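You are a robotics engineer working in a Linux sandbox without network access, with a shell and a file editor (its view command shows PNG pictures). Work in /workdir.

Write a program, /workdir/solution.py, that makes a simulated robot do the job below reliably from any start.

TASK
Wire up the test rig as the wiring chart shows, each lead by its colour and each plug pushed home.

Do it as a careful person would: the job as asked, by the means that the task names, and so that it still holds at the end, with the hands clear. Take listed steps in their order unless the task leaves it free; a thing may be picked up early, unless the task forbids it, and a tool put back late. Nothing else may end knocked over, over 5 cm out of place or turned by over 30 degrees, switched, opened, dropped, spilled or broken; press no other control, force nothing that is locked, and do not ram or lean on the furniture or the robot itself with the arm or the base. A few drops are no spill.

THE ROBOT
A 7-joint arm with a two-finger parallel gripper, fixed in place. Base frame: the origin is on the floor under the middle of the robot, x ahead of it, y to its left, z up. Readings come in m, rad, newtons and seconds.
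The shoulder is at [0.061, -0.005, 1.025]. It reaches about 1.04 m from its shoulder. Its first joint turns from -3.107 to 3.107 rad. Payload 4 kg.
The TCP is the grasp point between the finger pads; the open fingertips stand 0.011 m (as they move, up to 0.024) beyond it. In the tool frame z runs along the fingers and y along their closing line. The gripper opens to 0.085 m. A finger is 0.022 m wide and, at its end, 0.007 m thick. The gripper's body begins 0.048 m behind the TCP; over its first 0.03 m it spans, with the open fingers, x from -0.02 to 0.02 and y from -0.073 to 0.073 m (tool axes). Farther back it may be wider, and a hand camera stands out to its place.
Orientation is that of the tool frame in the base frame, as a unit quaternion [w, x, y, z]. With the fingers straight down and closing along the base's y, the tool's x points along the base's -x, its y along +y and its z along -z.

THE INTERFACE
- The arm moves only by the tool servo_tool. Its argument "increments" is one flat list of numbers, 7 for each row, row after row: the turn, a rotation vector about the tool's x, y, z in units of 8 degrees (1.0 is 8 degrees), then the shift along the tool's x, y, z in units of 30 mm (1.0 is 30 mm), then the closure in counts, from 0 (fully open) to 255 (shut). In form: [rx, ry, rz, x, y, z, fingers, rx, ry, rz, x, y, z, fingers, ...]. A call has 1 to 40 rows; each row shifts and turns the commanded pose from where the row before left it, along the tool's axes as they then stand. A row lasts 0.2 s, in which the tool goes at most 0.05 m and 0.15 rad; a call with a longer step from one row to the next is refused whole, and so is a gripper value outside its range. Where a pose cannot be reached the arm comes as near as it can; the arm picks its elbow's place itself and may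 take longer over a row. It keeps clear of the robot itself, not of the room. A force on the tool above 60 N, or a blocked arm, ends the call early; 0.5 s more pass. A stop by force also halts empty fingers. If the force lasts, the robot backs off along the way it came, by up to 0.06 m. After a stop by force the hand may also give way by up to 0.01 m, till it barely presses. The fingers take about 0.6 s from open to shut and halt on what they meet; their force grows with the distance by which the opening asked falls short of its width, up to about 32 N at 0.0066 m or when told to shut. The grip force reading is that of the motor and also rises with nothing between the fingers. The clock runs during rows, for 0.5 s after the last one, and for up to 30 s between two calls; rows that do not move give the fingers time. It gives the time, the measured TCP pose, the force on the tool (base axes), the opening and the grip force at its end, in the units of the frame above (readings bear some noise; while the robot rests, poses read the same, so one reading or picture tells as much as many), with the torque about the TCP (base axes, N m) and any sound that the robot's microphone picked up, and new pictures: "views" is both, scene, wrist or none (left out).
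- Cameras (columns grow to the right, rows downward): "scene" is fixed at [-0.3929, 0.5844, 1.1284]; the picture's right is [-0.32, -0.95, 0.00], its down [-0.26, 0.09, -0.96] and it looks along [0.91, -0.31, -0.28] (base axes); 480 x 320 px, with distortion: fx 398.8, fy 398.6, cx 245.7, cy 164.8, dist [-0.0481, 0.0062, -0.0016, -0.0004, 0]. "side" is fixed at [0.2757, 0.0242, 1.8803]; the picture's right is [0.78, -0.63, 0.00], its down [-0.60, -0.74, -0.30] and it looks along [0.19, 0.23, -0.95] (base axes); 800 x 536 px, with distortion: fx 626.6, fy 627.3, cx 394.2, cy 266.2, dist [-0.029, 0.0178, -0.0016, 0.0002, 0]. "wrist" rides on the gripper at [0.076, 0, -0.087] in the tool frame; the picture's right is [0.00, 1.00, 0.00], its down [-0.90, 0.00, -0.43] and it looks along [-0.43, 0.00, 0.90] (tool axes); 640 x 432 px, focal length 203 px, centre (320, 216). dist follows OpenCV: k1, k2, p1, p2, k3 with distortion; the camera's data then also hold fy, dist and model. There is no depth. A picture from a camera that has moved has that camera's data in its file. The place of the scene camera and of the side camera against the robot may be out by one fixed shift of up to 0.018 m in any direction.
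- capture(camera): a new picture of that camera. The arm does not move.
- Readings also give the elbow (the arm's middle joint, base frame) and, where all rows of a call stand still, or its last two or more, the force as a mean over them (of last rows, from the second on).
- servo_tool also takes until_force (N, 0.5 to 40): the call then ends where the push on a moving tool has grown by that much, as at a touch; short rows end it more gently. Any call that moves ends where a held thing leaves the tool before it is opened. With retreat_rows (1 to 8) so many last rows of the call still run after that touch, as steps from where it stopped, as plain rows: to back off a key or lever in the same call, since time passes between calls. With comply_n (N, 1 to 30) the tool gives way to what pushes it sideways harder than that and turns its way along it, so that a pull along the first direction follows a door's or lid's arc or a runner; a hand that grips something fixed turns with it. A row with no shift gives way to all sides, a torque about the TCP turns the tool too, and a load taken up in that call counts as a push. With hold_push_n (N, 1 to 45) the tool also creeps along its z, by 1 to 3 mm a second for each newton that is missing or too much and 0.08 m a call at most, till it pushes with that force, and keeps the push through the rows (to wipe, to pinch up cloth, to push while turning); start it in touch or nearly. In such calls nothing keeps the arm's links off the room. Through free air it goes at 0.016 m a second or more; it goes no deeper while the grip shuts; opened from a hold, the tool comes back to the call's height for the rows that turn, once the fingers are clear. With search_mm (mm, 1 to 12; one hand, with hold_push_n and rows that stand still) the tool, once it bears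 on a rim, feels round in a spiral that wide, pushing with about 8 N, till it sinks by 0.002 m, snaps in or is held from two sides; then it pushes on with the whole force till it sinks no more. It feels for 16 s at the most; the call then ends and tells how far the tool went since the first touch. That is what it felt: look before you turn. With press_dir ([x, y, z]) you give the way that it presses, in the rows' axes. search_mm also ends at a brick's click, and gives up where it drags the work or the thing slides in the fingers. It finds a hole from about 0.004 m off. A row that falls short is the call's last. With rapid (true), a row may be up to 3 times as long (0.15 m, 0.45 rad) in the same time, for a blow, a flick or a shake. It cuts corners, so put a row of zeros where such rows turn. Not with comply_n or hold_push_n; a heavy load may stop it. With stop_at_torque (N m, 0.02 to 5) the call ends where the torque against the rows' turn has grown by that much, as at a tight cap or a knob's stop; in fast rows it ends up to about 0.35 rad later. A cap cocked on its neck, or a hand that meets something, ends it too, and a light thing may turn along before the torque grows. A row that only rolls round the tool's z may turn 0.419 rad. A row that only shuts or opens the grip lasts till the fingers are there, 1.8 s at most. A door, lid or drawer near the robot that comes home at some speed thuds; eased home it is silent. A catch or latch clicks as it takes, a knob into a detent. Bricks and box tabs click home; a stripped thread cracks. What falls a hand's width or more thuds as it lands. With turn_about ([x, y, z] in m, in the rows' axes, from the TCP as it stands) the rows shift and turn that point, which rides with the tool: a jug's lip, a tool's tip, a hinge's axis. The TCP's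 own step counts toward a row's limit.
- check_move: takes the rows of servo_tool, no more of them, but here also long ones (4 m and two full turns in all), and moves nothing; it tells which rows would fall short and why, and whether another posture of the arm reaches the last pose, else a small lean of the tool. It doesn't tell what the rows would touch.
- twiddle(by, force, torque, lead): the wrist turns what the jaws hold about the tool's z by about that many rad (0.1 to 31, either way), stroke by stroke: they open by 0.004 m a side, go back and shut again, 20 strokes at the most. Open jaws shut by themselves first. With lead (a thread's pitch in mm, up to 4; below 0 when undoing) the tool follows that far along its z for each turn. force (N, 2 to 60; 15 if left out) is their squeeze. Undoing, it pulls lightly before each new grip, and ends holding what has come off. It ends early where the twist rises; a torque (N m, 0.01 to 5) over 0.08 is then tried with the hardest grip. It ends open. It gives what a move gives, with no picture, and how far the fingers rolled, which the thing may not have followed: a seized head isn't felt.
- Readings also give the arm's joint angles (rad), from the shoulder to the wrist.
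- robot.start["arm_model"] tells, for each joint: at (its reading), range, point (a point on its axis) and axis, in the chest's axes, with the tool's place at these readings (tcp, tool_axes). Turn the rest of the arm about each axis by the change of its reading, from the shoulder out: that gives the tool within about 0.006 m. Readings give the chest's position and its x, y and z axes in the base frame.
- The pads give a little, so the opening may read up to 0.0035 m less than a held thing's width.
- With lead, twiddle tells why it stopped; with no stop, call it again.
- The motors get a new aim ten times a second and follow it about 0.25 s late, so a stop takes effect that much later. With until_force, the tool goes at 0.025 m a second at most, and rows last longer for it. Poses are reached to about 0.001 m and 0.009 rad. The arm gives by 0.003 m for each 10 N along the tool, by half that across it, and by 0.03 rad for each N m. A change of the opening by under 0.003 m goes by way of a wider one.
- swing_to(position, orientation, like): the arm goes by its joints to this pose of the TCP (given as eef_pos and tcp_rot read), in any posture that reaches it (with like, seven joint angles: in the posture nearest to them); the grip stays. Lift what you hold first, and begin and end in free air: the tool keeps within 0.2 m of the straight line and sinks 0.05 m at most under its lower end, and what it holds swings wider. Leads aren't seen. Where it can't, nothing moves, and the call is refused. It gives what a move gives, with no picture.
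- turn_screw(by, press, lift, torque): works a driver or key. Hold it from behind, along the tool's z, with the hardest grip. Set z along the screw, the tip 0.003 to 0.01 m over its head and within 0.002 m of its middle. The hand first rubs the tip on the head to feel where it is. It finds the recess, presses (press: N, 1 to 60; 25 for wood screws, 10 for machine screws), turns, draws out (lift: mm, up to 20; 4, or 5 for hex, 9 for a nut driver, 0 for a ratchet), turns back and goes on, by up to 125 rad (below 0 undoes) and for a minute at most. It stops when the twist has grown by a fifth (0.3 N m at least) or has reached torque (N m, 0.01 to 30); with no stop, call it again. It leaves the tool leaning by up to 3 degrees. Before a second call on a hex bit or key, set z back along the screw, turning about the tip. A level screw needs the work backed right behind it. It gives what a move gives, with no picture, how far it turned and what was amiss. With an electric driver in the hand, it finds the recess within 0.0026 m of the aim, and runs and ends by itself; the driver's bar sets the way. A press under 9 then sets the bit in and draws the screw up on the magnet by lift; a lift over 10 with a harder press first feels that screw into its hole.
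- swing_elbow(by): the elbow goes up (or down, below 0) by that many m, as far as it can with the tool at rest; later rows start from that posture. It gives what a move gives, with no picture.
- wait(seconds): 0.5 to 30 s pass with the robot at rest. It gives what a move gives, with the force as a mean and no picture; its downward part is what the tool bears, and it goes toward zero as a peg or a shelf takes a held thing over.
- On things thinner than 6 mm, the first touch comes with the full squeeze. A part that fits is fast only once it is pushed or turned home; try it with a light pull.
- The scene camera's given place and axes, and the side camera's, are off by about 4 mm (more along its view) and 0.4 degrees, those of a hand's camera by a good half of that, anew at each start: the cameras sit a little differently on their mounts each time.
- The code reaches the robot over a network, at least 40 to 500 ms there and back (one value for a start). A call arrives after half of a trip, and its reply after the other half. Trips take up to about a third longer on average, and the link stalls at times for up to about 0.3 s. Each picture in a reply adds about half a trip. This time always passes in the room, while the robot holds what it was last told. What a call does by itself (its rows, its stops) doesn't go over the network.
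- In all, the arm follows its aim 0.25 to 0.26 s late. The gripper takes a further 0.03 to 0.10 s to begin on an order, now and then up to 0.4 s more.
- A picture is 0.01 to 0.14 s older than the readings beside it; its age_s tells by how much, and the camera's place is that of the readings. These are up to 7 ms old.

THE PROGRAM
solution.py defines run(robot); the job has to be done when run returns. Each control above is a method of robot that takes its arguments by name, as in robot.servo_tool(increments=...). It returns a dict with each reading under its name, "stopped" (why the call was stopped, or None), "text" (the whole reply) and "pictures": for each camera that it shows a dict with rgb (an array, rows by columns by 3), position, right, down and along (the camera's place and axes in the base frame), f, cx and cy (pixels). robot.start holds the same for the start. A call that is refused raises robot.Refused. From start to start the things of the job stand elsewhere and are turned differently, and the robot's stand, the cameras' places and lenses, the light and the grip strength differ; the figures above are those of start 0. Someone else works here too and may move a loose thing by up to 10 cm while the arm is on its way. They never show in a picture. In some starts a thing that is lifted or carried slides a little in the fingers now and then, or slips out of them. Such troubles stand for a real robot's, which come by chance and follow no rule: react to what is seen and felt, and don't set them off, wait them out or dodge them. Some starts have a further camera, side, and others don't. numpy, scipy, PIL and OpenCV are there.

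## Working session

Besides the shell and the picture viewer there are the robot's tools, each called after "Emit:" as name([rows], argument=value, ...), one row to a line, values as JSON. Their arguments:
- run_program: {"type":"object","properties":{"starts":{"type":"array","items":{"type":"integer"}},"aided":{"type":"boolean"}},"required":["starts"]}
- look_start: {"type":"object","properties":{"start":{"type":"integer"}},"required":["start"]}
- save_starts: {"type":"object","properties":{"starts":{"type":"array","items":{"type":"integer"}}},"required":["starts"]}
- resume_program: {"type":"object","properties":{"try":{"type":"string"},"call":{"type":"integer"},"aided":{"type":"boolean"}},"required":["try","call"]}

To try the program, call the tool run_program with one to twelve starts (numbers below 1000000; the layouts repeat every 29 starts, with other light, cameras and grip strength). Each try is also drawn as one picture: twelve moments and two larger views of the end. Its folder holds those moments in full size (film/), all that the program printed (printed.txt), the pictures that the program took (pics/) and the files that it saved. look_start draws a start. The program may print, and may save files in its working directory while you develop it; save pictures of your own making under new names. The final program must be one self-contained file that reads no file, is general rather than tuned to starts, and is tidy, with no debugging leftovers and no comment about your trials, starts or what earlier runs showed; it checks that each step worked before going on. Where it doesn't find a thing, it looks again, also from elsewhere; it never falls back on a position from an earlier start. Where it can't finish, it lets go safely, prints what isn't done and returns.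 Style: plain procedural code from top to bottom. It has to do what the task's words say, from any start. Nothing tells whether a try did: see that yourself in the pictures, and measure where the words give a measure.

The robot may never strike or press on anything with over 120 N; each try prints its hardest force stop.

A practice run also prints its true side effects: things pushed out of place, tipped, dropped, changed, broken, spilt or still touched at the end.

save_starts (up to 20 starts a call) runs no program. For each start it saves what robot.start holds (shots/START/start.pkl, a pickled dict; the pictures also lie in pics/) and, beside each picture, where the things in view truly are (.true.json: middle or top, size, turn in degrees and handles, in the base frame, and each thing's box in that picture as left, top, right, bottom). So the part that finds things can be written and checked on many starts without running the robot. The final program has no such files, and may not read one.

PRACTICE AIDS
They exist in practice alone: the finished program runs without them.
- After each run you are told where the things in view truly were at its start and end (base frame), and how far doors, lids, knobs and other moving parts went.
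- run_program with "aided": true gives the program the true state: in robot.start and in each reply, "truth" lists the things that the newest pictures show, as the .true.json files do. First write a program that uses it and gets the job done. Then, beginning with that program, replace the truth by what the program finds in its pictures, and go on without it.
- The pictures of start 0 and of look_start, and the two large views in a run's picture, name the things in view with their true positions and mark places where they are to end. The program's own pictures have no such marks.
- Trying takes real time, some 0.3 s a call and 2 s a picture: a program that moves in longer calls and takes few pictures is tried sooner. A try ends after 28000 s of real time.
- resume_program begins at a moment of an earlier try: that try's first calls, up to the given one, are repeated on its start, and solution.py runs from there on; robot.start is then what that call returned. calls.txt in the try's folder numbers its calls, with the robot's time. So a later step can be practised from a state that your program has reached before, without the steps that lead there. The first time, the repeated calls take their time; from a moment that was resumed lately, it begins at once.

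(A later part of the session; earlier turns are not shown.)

View /workdir/v/a.png

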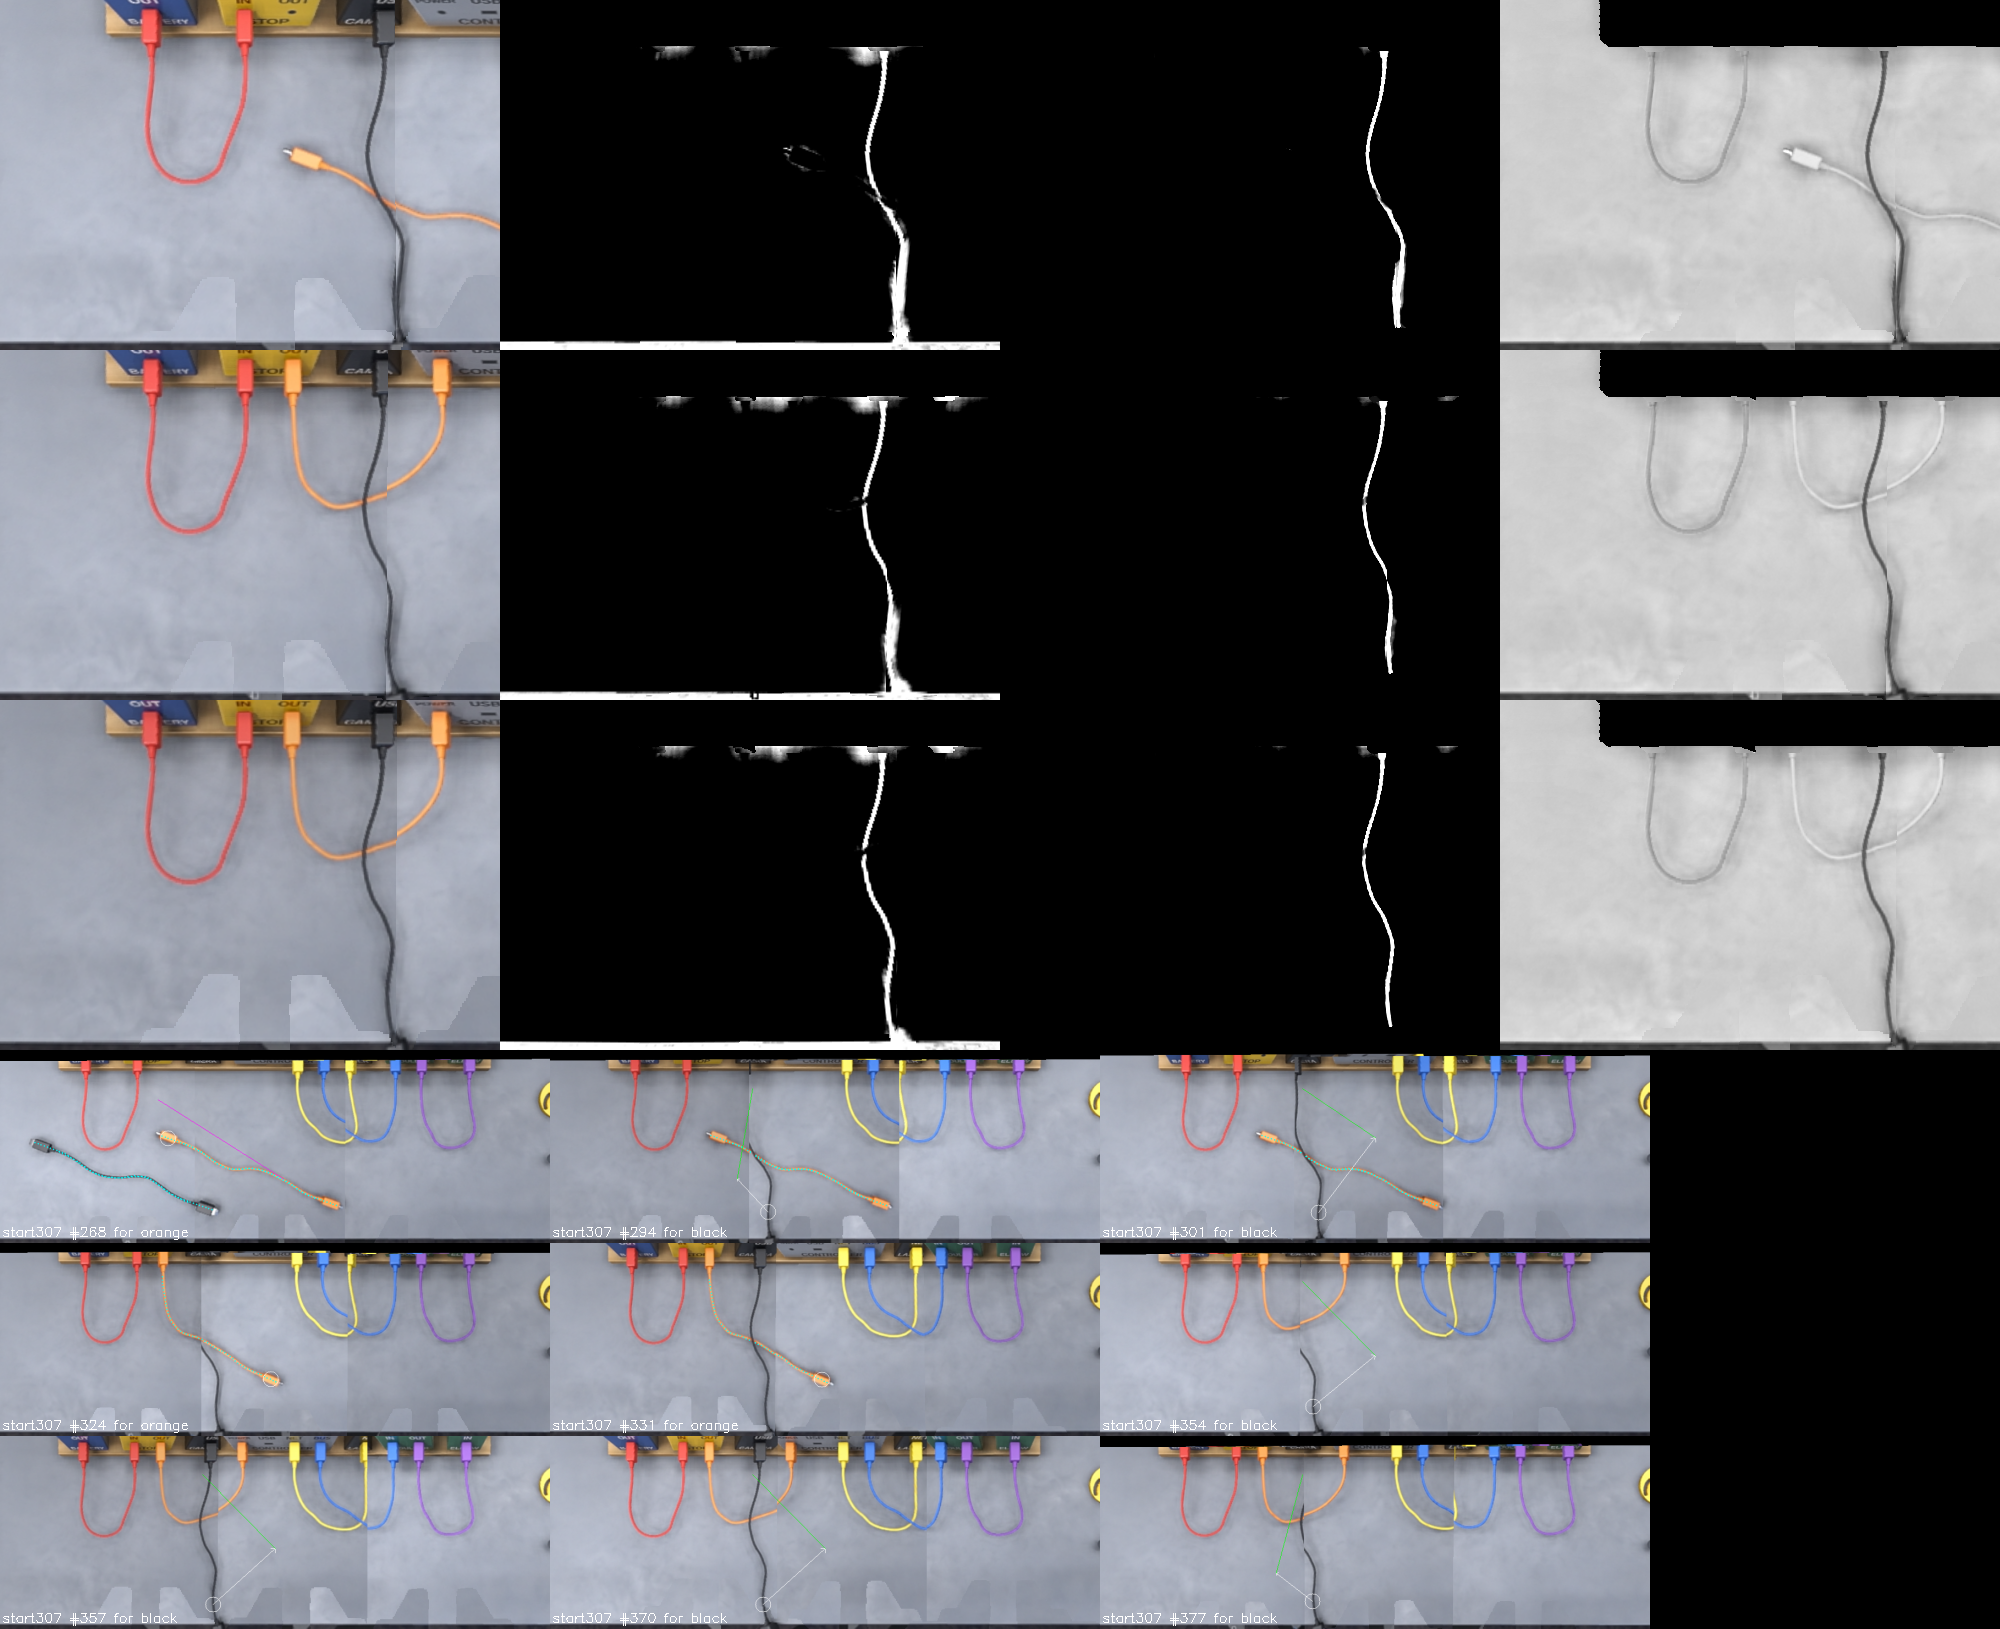

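```bash
cd /workdir; cp dev/main.py dev/main_v8.py; cat dev/build.sh; cat dev/strip.py; wc -l dev/main.py
```

```text
#!/bin/sh
cd /workdir
if [ "$1" = dbg ]; then cat dev/main.py dev/rec.py > solution.py; else python3 dev/strip.py > solution.py; fi
python3 -m py_compile solution.py
import sys
sys.stdout.write("".join(l for l in open("/workdir/dev/main.py") if "note(" not in l))
1667 dev/main.py
```

```bash
cd /workdir; sed -n 1,420p dev/main.py
```

```text
"""Wire up the test rig as its chart shows.

The hand camera finds the rig and its twelve sockets, and from the same pictures the error of
its own mount. Each plug is then found, gripped by its sides, checked in the hand, pushed home
and tried with a light pull. Places are in the rig's frame, in metres: x along the row of
devices, y into the sockets, z up from the bench. A yaw of 0 points at the rig, +90 degrees left.
"""
import contextlib
import functools
import itertools

import cv2
import numpy as np
from scipy.optimize import least_squares
from scipy.spatial.transform import Rotation

DEG = np.pi / 180
RIGHT, AHEAD, UP = np.eye(3)

# The sockets from left to right: name and distance from the middle of the row.
SOCKETS = [("BATTERY OUT", -0.3362), ("STOP IN", -0.2542), ("STOP OUT", -0.2122),
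           ("CAMERA USB", -0.1312), ("CONTROLLER POWER", -0.0492), ("CONTROLLER USB", -0.0072),
           ("CONTROLLER NET", 0.0348), ("CONTROLLER BUS", 0.0768), ("LASER NET", 0.1508),
           ("SHOULDER IN", 0.2238), ("SHOULDER OUT", 0.2658), ("ELBOW IN", 0.3418)]
SOCKET_X = np.array([x for _, x in SOCKETS])
# The wiring chart: each lead's left and right socket.
CHART = {"red": (0, 1), "orange": (2, 4), "black": (3, 5),
         "yellow": (6, 8), "blue": (7, 9), "purple": (10, 11)}
LEAD_AT = {socket: colour for colour, pair in CHART.items() for socket in pair}
SOCKET_HEIGHT = 0.042
BENCH_HEIGHT = 0.74  # a first guess; the sockets give the true one
BENCH_EDGE = -0.318

# Width and height of a plug's body, length, width and height of its metal tip.
BARREL = (0.014, 0.014, 0.010, 0.0055, 0.0055)
USB = (0.018, 0.012, 0.009, 0.012, 0.0045)
NET = (0.016, 0.014, 0.013, 0.0117, 0.008)
PLUG = {"red": BARREL, "orange": BARREL, "black": USB, "yellow": NET, "blue": NET, "purple": NET}
HALF_BODY = 0.015
CORD_LENGTH, CORD_WIDTH, CORD_STEP = 0.27, 0.0044, 0.006
LEAD_LENGTH = 0.32  # between the middles of its plugs
LOOP_DEPTH = 0.165  # how far a lead that is plugged in hangs out over the bench
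# Hue range in degrees and full saturation of the leads and devices, against the bench's grey.
PAINT = {"red": (-25, 15, 0.62), "orange": (16, 43, 0.64), "yellow": (44, 80, 0.64),
         "green": (110, 180, 0.45), "blue": (195, 245, 0.55), "purple": (255, 310, 0.42)}
# The devices: left and right end, height of the case, colour.
DEVICES = [(-0.371, -0.301, 0.086, "blue"), (-0.275, -0.191, 0.080, "yellow"),
           (-0.165, -0.097, 0.104, None), (-0.070, 0.098, 0.095, None), (0.124, 0.178, 0.080, None),
           (0.203, 0.287, 0.085, "green"), (0.313, 0.371, 0.085, "green")]
BOARD = ((-0.395, -0.012, 0.0), (0.395, 0.095, 0.014))

# The patch of bench on which leads are looked for, and the grain of maps of it.
MAP_LOW, MAP_HIGH, MAP_STEP = np.array([-0.70, -0.42]), np.array([0.70, 0.12]), 0.001
# The places on which a plug may be put down.
SPOTS = np.array(list(itertools.product(np.arange(-0.42, 0.43, 0.02), np.arange(-0.28, -0.10, 0.015))))
UPPER_ARM, FOREARM, WRIST = 0.42, 0.314, 0.3095  # the last from the wrist's centre to the TCP
CARRY_HEIGHT, HOVER = 0.068, 0.03
CLOSE = 0.008  # nearer to the rig than this, the hand feels its way
PUSH, PULL, SNAG = 20, 2.5, 5  # newtons
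TIP_OVER = 55 * DEG  # as far as the hand can roll with a plug just above the bench
SHUT = 255
ROUNDS, SHOVES = 60, 5  # at most, in all and for one lead

state = {}


class Trouble(Exception):
    """A step did not work; the caller lets go and tries anew."""


# ---------------------------------------------------------------- geometry

def wrap(angle):
    return (angle + np.pi) % (2 * np.pi) - np.pi


def length_of(vectors):
    return np.linalg.norm(vectors, axis=-1)


def turn_z(angle):
    c, s = np.cos(angle), np.sin(angle)
    return np.array([[c, -s, 0], [s, c, 0], [0, 0, 1]])


def yaw_of(direction):
    return np.arctan2(-direction[0], direction[1])


def plug_axes(yaw, pitch=0.0, roll=0.0):
    """Columns: along the plug toward its tip, to its left, to its top."""
    return Rotation.from_euler("ZYX", [yaw + np.pi / 2, -pitch, roll]).as_matrix()


def lean(tilt):
    """Tool axes in a plug's axes: the camera on the tip's side, the hand leaning back by tilt."""
    c, s = np.cos(tilt), np.sin(tilt)
    return np.array([[c, 0, s], [0, -1, 0], [s, 0, -c]])


def corners(low, high):
    return np.array(list(itertools.product(*zip(low, high))))


def socket_place(socket):
    return np.array([state["socket_x"][socket], 0.0, SOCKET_HEIGHT])


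def seated_plug(socket):
    return {"place": socket_place(socket) - AHEAD * HALF_BODY, "axes": plug_axes(0.0)}


def anchors(colour):
    """The sockets in which a lead already sits."""
    return [socket for socket in CHART[colour] if socket in state["seated"]]


def loop_depth(colour, points):
    """How deep points lie in the patch of bench that a lead's loop takes up; below zero outside it."""
    left, right = state["socket_x"][list(CHART[colour])]
    x = (points[..., 0] - (left + right) / 2) / ((right - left) / 2 + 0.025)
    return 1 - (x ** 4 + (points[..., 1] / LOOP_DEPTH) ** 4) ** 0.25


def depth_in_loops(points):
    """The greatest depth of any of these points in the loop of any finished lead."""
    finished = [colour for colour in CHART if len(anchors(colour)) == 2]
    return max((loop_depth(colour, points).max(initial=-1) for colour in finished), default=-1)


def finger_reach(opening):
    """The angle of the finger links, and how far the fingertips stand beyond the TCP."""
    angles = np.linspace(0.82, 0, 30)
    halves = 0.0425 + 0.037 * (np.cos(angles) - 1) - 0.044 * np.sin(angles)
    angle = np.interp(opening / 2, halves, angles)
    return angle, 0.0103 + 0.037 * np.sin(angle) + 0.044 * (np.cos(angle) - 1)


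def hand_parts(opening):
    """The hand as blocks of eight corners in the tool frame; the first two are the fingertips."""
    angle, tip = finger_reach(opening)
    half = opening / 2
    knee_y = 0.0306 + 0.0315 * np.cos(angle) + 0.0038 * np.sin(angle)
    knee_z = -0.0835 + 0.0315 * np.sin(angle) - 0.0038 * np.cos(angle)
    # Half width, then the span in y and the z of the near and of the far end.
    links = [(0.011, (half, half + 0.0075, tip), (half, half + 0.013, tip - 0.038)),
             (0.0135, (half, half + 0.030, tip - 0.040), (half, half + 0.032, tip - 0.056)),
             (0.0135, (half + 0.018, half + 0.033, tip - 0.048), (knee_y - 0.014, knee_y + 0.007, knee_z)),
             (0.0195, (half, half + 0.015, tip - 0.039), (0.005, 0.024, -0.080))]
    parts = [np.array([(x, side * y, end[2]) for x in (-width, width) for end in ends for y in end[:2]])
             for width, *ends in links for side in (-1, 1)]
    return parts + [corners((-0.020, -0.036, -0.095), (0.020, 0.036, -0.050)),
                    corners((-0.036, -0.036, -0.300), (0.036, 0.036, -0.090)),
                    corners((-0.057, -0.020, -0.115), (-0.030, 0.020, -0.075)),
                    corners((0.062, -0.022, -0.115), (0.100, 0.022, -0.078)),
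                    corners((0.030, -0.047, -0.165), (0.090, 0.047, -0.135))]


@functools.cache
def hand_points(opening):
    """Points all over the hand, in the tool frame."""
    shares = np.array([[1, 0], [0.67, 0.33], [0.33, 0.67], [0, 1]])
    weights = np.einsum("ai,bj,ck->abcijk", shares, shares, shares).reshape(-1, 8)
    return np.vstack([weights @ part for part in hand_parts(opening)])


def rig_blocks():
    """The board, the devices with what stands on them and the seated plugs, as low and high corners."""
    blocks = [BOARD, ((-0.372, 0.025, 0.0), (0.372, 0.09, 0.118))]
    blocks += [((left, 0.0, 0.0), (right, 0.08, height)) for left, right, height, _ in DEVICES]
    for socket in state["seated"]:
        x = state["socket_x"][socket]
        blocks.append(((x - 0.009, -0.045, SOCKET_HEIGHT - 0.008), (x + 0.009, 0.0, SOCKET_HEIGHT + 0.008)))
    return np.array(blocks)


def rig_solids():
    """The corners of the board and of the devices."""
    return [corners(*block) for block in rig_blocks()[:2 + len(DEVICES)]]


def clearance(pose, opening):
    """How far the hand keeps from the rig at a pose, counted up to 3 cm."""
    blocks, points = rig_blocks(), pose[0] + hand_points(round(opening, 3)) @ pose[1].T
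    points = points[(points[:, 1] > -0.075) & (points[:, 2] < 0.15)][:, None]
    return np.maximum(blocks[:, 0] - points, points - blocks[:, 1]).max(-1).min(initial=0.03)


def within_reach(place, axes, yaw):
    """Whether the arm, elbow up, takes this pose with room to spare in its joints."""
    wrist = place - WRIST * axes[:, 2] - state["shoulder"]
    span = length_of(wrist)
    if not 0.26 < span < 0.715 or np.hypot(*wrist[:2]) < 0.12:
        return False
    along = (span ** 2 + UPPER_ARM ** 2 - FOREARM ** 2) / (2 * span)
    raised = UP - wrist * wrist[2] / span ** 2
    elbow = wrist * along / span + raised / length_of(raised) * np.sqrt(UPPER_ARM ** 2 - along ** 2)
    bend = np.arccos(np.clip((wrist - elbow) @ axes[:, 2] / FOREARM, -1, 1))
    return bend < 1.9 and abs(yaw - yaw_of(wrist)) < 160 * DEG


def fits(pose, opening, margin):
    """Whether the arm reaches a pose with the hand this far clear of the rig and the forearm off the bench."""
    place, axes, _ = pose
    return place[2] - WRIST * axes[2, 2] > 0.14 and within_reach(*pose) and clearance(pose, opening) > margin


# ---------------------------------------------------------------- cameras

def set_rig(pose):
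    """Take a new pose of the rig in the base frame: x, y, height of the bench, yaw."""
    state["rig"] = np.array(pose, float)
    state["shoulder"] = turn_z(-pose[3]) @ (state["base_shoulder"] - pose[:3])


def view_of(picture, rig=None, mount=None):
    """A picture with its camera's place and axes (right, down, along) in the rig's frame."""
    rig = state["rig"] if rig is None else rig
    axes = np.stack([picture["right"], picture["down"], picture["along"]], 1)
    place = np.asarray(picture["position"], float)
    if "tool" in picture:
        mount = state["mount"] if mount is None else mount
        place = place + axes @ mount[:3]
        axes = axes @ Rotation.from_rotvec(mount[3:]).as_matrix()
    to_rig = turn_z(-rig[3])
    return {**picture, "place": to_rig @ (place - rig[:3]), "axes": to_rig @ axes}


def project(view, points):
    """Pixels of points; those behind the camera land outside the picture."""
    local = (np.asarray(points) - view["place"]) @ view["axes"]
    depth = np.maximum(local[..., 2], 1e-3)
    x, y = local[..., 0] / depth, local[..., 1] / depth
    if view.get("dist") is not None:
        square = np.minimum(x * x + y * y, 1.5)
        gain = 1 + view["dist"][0] * square + view["dist"][1] * square ** 2
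        x, y = x * gain, y * gain
    return np.stack([view["cx"] + view["f"] * x, view["cy"] + view.get("fy", view["f"]) * y], -1)


def sample(image, pixels, how=cv2.INTER_LINEAR):
    """The image's values at a two-dimensional array of pixels; zero outside it."""
    pixels = np.clip(pixels, -9, 9999).astype(np.float32)
    return cv2.remap(image, pixels[..., 0], pixels[..., 1], how)


def plane(origin, across, down, size, step):
    columns, rows = np.meshgrid(np.arange(size[0]) * step, np.arange(size[1]) * step)
    return origin + columns[..., None] * across + rows[..., None] * down


def disc(radius):
    return cv2.getStructuringElement(cv2.MORPH_ELLIPSE, (2 * radius + 1,) * 2)


def silhouette(view, solids, grow=0):
    """The mask of the pixels that these convex solids cover."""
    mask = np.zeros(view["rgb"].shape[:2], np.uint8)
    for solid in solids:
        pixels = np.clip(project(view, solid), -20000, 20000).astype(np.float32)
        cv2.fillConvexPoly(mask, np.round(cv2.convexHull(pixels) * 4).astype(np.int32), 1, shift=2)
    return cv2.dilate(mask, disc(grow)) > 0


def hand_mask(view, grow=4):
    place, axes = tool_pose(view["tool"])
    return silhouette(view, [place + part @ axes.T for part in hand_parts(view["tool"]["opening"])[:9]], grow)


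def rig_mask(view):
    """The pixels that show the rig or what stands behind it."""
    plugs = [plug_solids(LEAD_AT[socket], seated_plug(socket))[0] for socket in state["seated"]]
    return silhouette(view, rig_solids() + plugs + [corners((-0.7, 0.13, 0.0), (0.7, 0.3, 0.01))], 1)


def saturation(colours):
    top = colours.max(-1)
    return (top - colours.min(-1)) / (top + 0.05)


def paint_share(colours, name):
    """For each pixel, the share from 0 to 1 that has this paint; grey is (1, 1, 1)."""
    low, high, full = PAINT[name]
    red, green, blue = np.moveaxis(colours, -1, 0)
    hue = np.arctan2(np.sqrt(3) * (green - blue), 2 * red - green - blue) / DEG
    off = np.abs((hue - (low + high) / 2 + 180) % 360 - 180) - (high - low) / 2
    return (np.clip(0.5 - off / 3, 0, 1) * np.clip((saturation(colours) / full - 0.15) / 0.7, 0, 1)).astype(np.float32)


def lead_shares(rgb, colours):
    """The shares of the leads' paints. Pixels washed out by glare take the paint of those around them."""
    shares = {name: paint_share(colours, name) for name in CHART if name in PAINT}
    tint = np.minimum(saturation(rgb), saturation(colours))
    washed = (rgb.max(-1) >= 250) & (tint < 0.55)
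    trusted = [np.where(washed, share * 0.02, share) for share in shares.values()]
    around = np.array([cv2.GaussianBlur(share, (0, 0), 1.5) + cv2.GaussianBlur(share, (0, 0), 5) for share in trusted])
    strength, nearest = np.clip((tint - 0.06) / 0.1, 0, 1) * (around.max(0) > 0.02), around.argmax(0)
    for index, name in enumerate(shares):
        tinted = np.where(washed, strength * (nearest == index), shares[name]).astype(np.float32)
        enclosed = cv2.morphologyEx(tinted, cv2.MORPH_CLOSE, np.ones((27, 27)))
        shares[name] = np.where(washed & (nearest == index), enclosed, tinted)
    return shares


def read_bench(picture):
    """A view with the share of each lead's colour in its pixels, and the mask of what it hides."""
    view = view_of(picture)
    rgb = view["rgb"].astype(np.float32)
    view["hand"] = hand_mask(view)
    view["hidden"] = view["hand"] | rig_mask(view)
    bench = silhouette(view, [corners((-0.5, -0.27, 0.0), (0.5, -0.03, 0.0))]) & ~view["hidden"]
    if bench.sum() > 3000:
        state["grey"] = np.median(rgb[bench], 0)
    colours = rgb / state["grey"]
    view["share"] = lead_shares(rgb, colours)
    painted = np.max(list(view["share"].values()), 0)
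    value = colours.mean(-1)
    filled = np.where(view["hidden"] | (painted > 0.3) | (value < 0.55), 1.0, value)
    small = np.clip(filled[::3, ::3] * 100, 0, 255).astype(np.uint8)
    light = cv2.resize(cv2.medianBlur(small, 27), value.shape[::-1]).astype(np.float32) / 100
    view["value"], view["peak"] = value / light, colours.max(-1) / light
    view["share"]["black"] = np.clip((0.84 - view["value"]) / 0.16, 0, 1) * np.clip(1 - 2 * painted, 0, 1)
    return view


# ---------------------------------------------------------------- moving the arm

def base_pose(reply):
    w, x, y, z = reply["tcp_rot"]
    return np.array(reply["eef_pos"]), Rotation.from_quat([x, y, z, w]).as_matrix()


def tool_pose(reply=None):
    place, axes = base_pose(reply or state["reply"])
    to_rig = turn_z(-state["rig"][3])
    return to_rig @ (place - state["rig"][:3]), to_rig @ axes


def tool_force():
    return turn_z(-state["rig"][3]) @ np.array(state["reply"].get("mean force", state["reply"]["wrist_force"]))


def grip_for(opening):
    return float(np.clip(round(SHUT * (1 - opening / 0.085)), 0, SHUT))


def present_pose():
    """A pose is the tool's place, its axes and the yaw of its camera's side, which is not wrapped."""
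    place, axes = tool_pose()
    return place, axes, state["yaw"] + wrap(yaw_of(np.cross(UP, axes[:, 1])) - state["yaw"])


def poses_along(goals, stride, twist):
    """Poses in short steps from the present one through the goals."""
    poses = [present_pose()]
    for goal, goal_axes, goal_yaw in goals:
        place, axes, yaw = poses[-1]
        swing = goal_yaw - yaw
        rest = Rotation.from_matrix(axes.T @ turn_z(-swing) @ goal_axes).as_rotvec()
        count = int(np.ceil(max(length_of(goal - place) / stride,
                                (abs(swing) + length_of(rest)) / twist, 1e-6)))
        poses += [(place + (goal - place) * share,
                   turn_z(swing * share) @ axes @ Rotation.from_rotvec(rest * share).as_matrix(),
                   yaw + swing * share) for share in np.arange(1, count + 1) / count]
    return poses


def hand_span():
    """The opening that the fingers have or are about to take, whichever is wider."""
    return max(state["reply"]["opening"], 0.085 * (1 - state["grip"] / SHUT))


def route(goal):
    """Goals that lead to this one: straight if reach and rig allow, else turning first, last or higher up."""
    start = present_pose()
    room = min(CLOSE, clearance(start, hand_span()), clearance(goal, hand_span())) - 0.002
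    ways = [[goal], [(goal[0], *start[1:]), goal], [(start[0], *goal[1:]), goal]]
    ways += [[shifted(pose, UP * rise) for pose in [start] + way] + [goal] for rise in (0.05, 0.11) for way in ways]
    return min(ways, key=lambda way: sum((not within_reach(*pose)) + 2 * (clearance(pose, hand_span()) < room)
                                         for pose in poses_along(way, 0.02, 0.15)))


def servo(rows, **options):
    increments = [float(number) for row in rows for number in (*row, state["grip"])]
    state["reply"] = state["robot"].servo_tool(increments=increments, **options)
    return state["reply"]


def still(count):
    return [[0.0] * 6] * count


def move(*goals, stride=0.04, twist=0.14, rest=0, views=None, until_force=None):
    """Go through the goals; raises Trouble where the arm is stopped unasked."""
    poses = poses_along(goals, stride, twist)
    rows = [[*Rotation.from_matrix(axes.T @ next_axes).as_rotvec() / (8 * DEG), *axes.T @ (next_place - place) / 0.03]
            for (place, axes, _), (next_place, next_axes, _) in zip(poses, poses[1:])] + still(rest)
    for first in range(0, len(rows), 40):
        options = {"until_force": until_force, "views": views if first + 40 >= len(rows) else None}
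        reply = servo(rows[first:first + 40], **{name: value for name, value in options.items() if value})
        if reply["stopped"]:
            break
    place, axes = tool_pose()
    state["yaw"] = min(poses, key=lambda pose: length_of(pose[0] - place) + np.abs(pose[1] - axes).max())[2]
    if reply["stopped"] and not until_force:
        raise Trouble(reply["stopped"])
    return reply


def approach(*goals, **options):
    """Go through the goals; where that leads close by the rig, slowly enough to stop at a touch."""
    close = any(clearance(pose, hand_span()) < CLOSE for pose in poses_along(goals, 0.01, 0.1))
    note("approach close") if close else None
    if move(*goals, until_force=8 if close else None, **options)["stopped"]:
        raise Trouble("the hand touched the rig")


def settle(pose, within=0.0007):
    """Correct the arm's place until it stands at the pose."""
    for _ in range(3):
```

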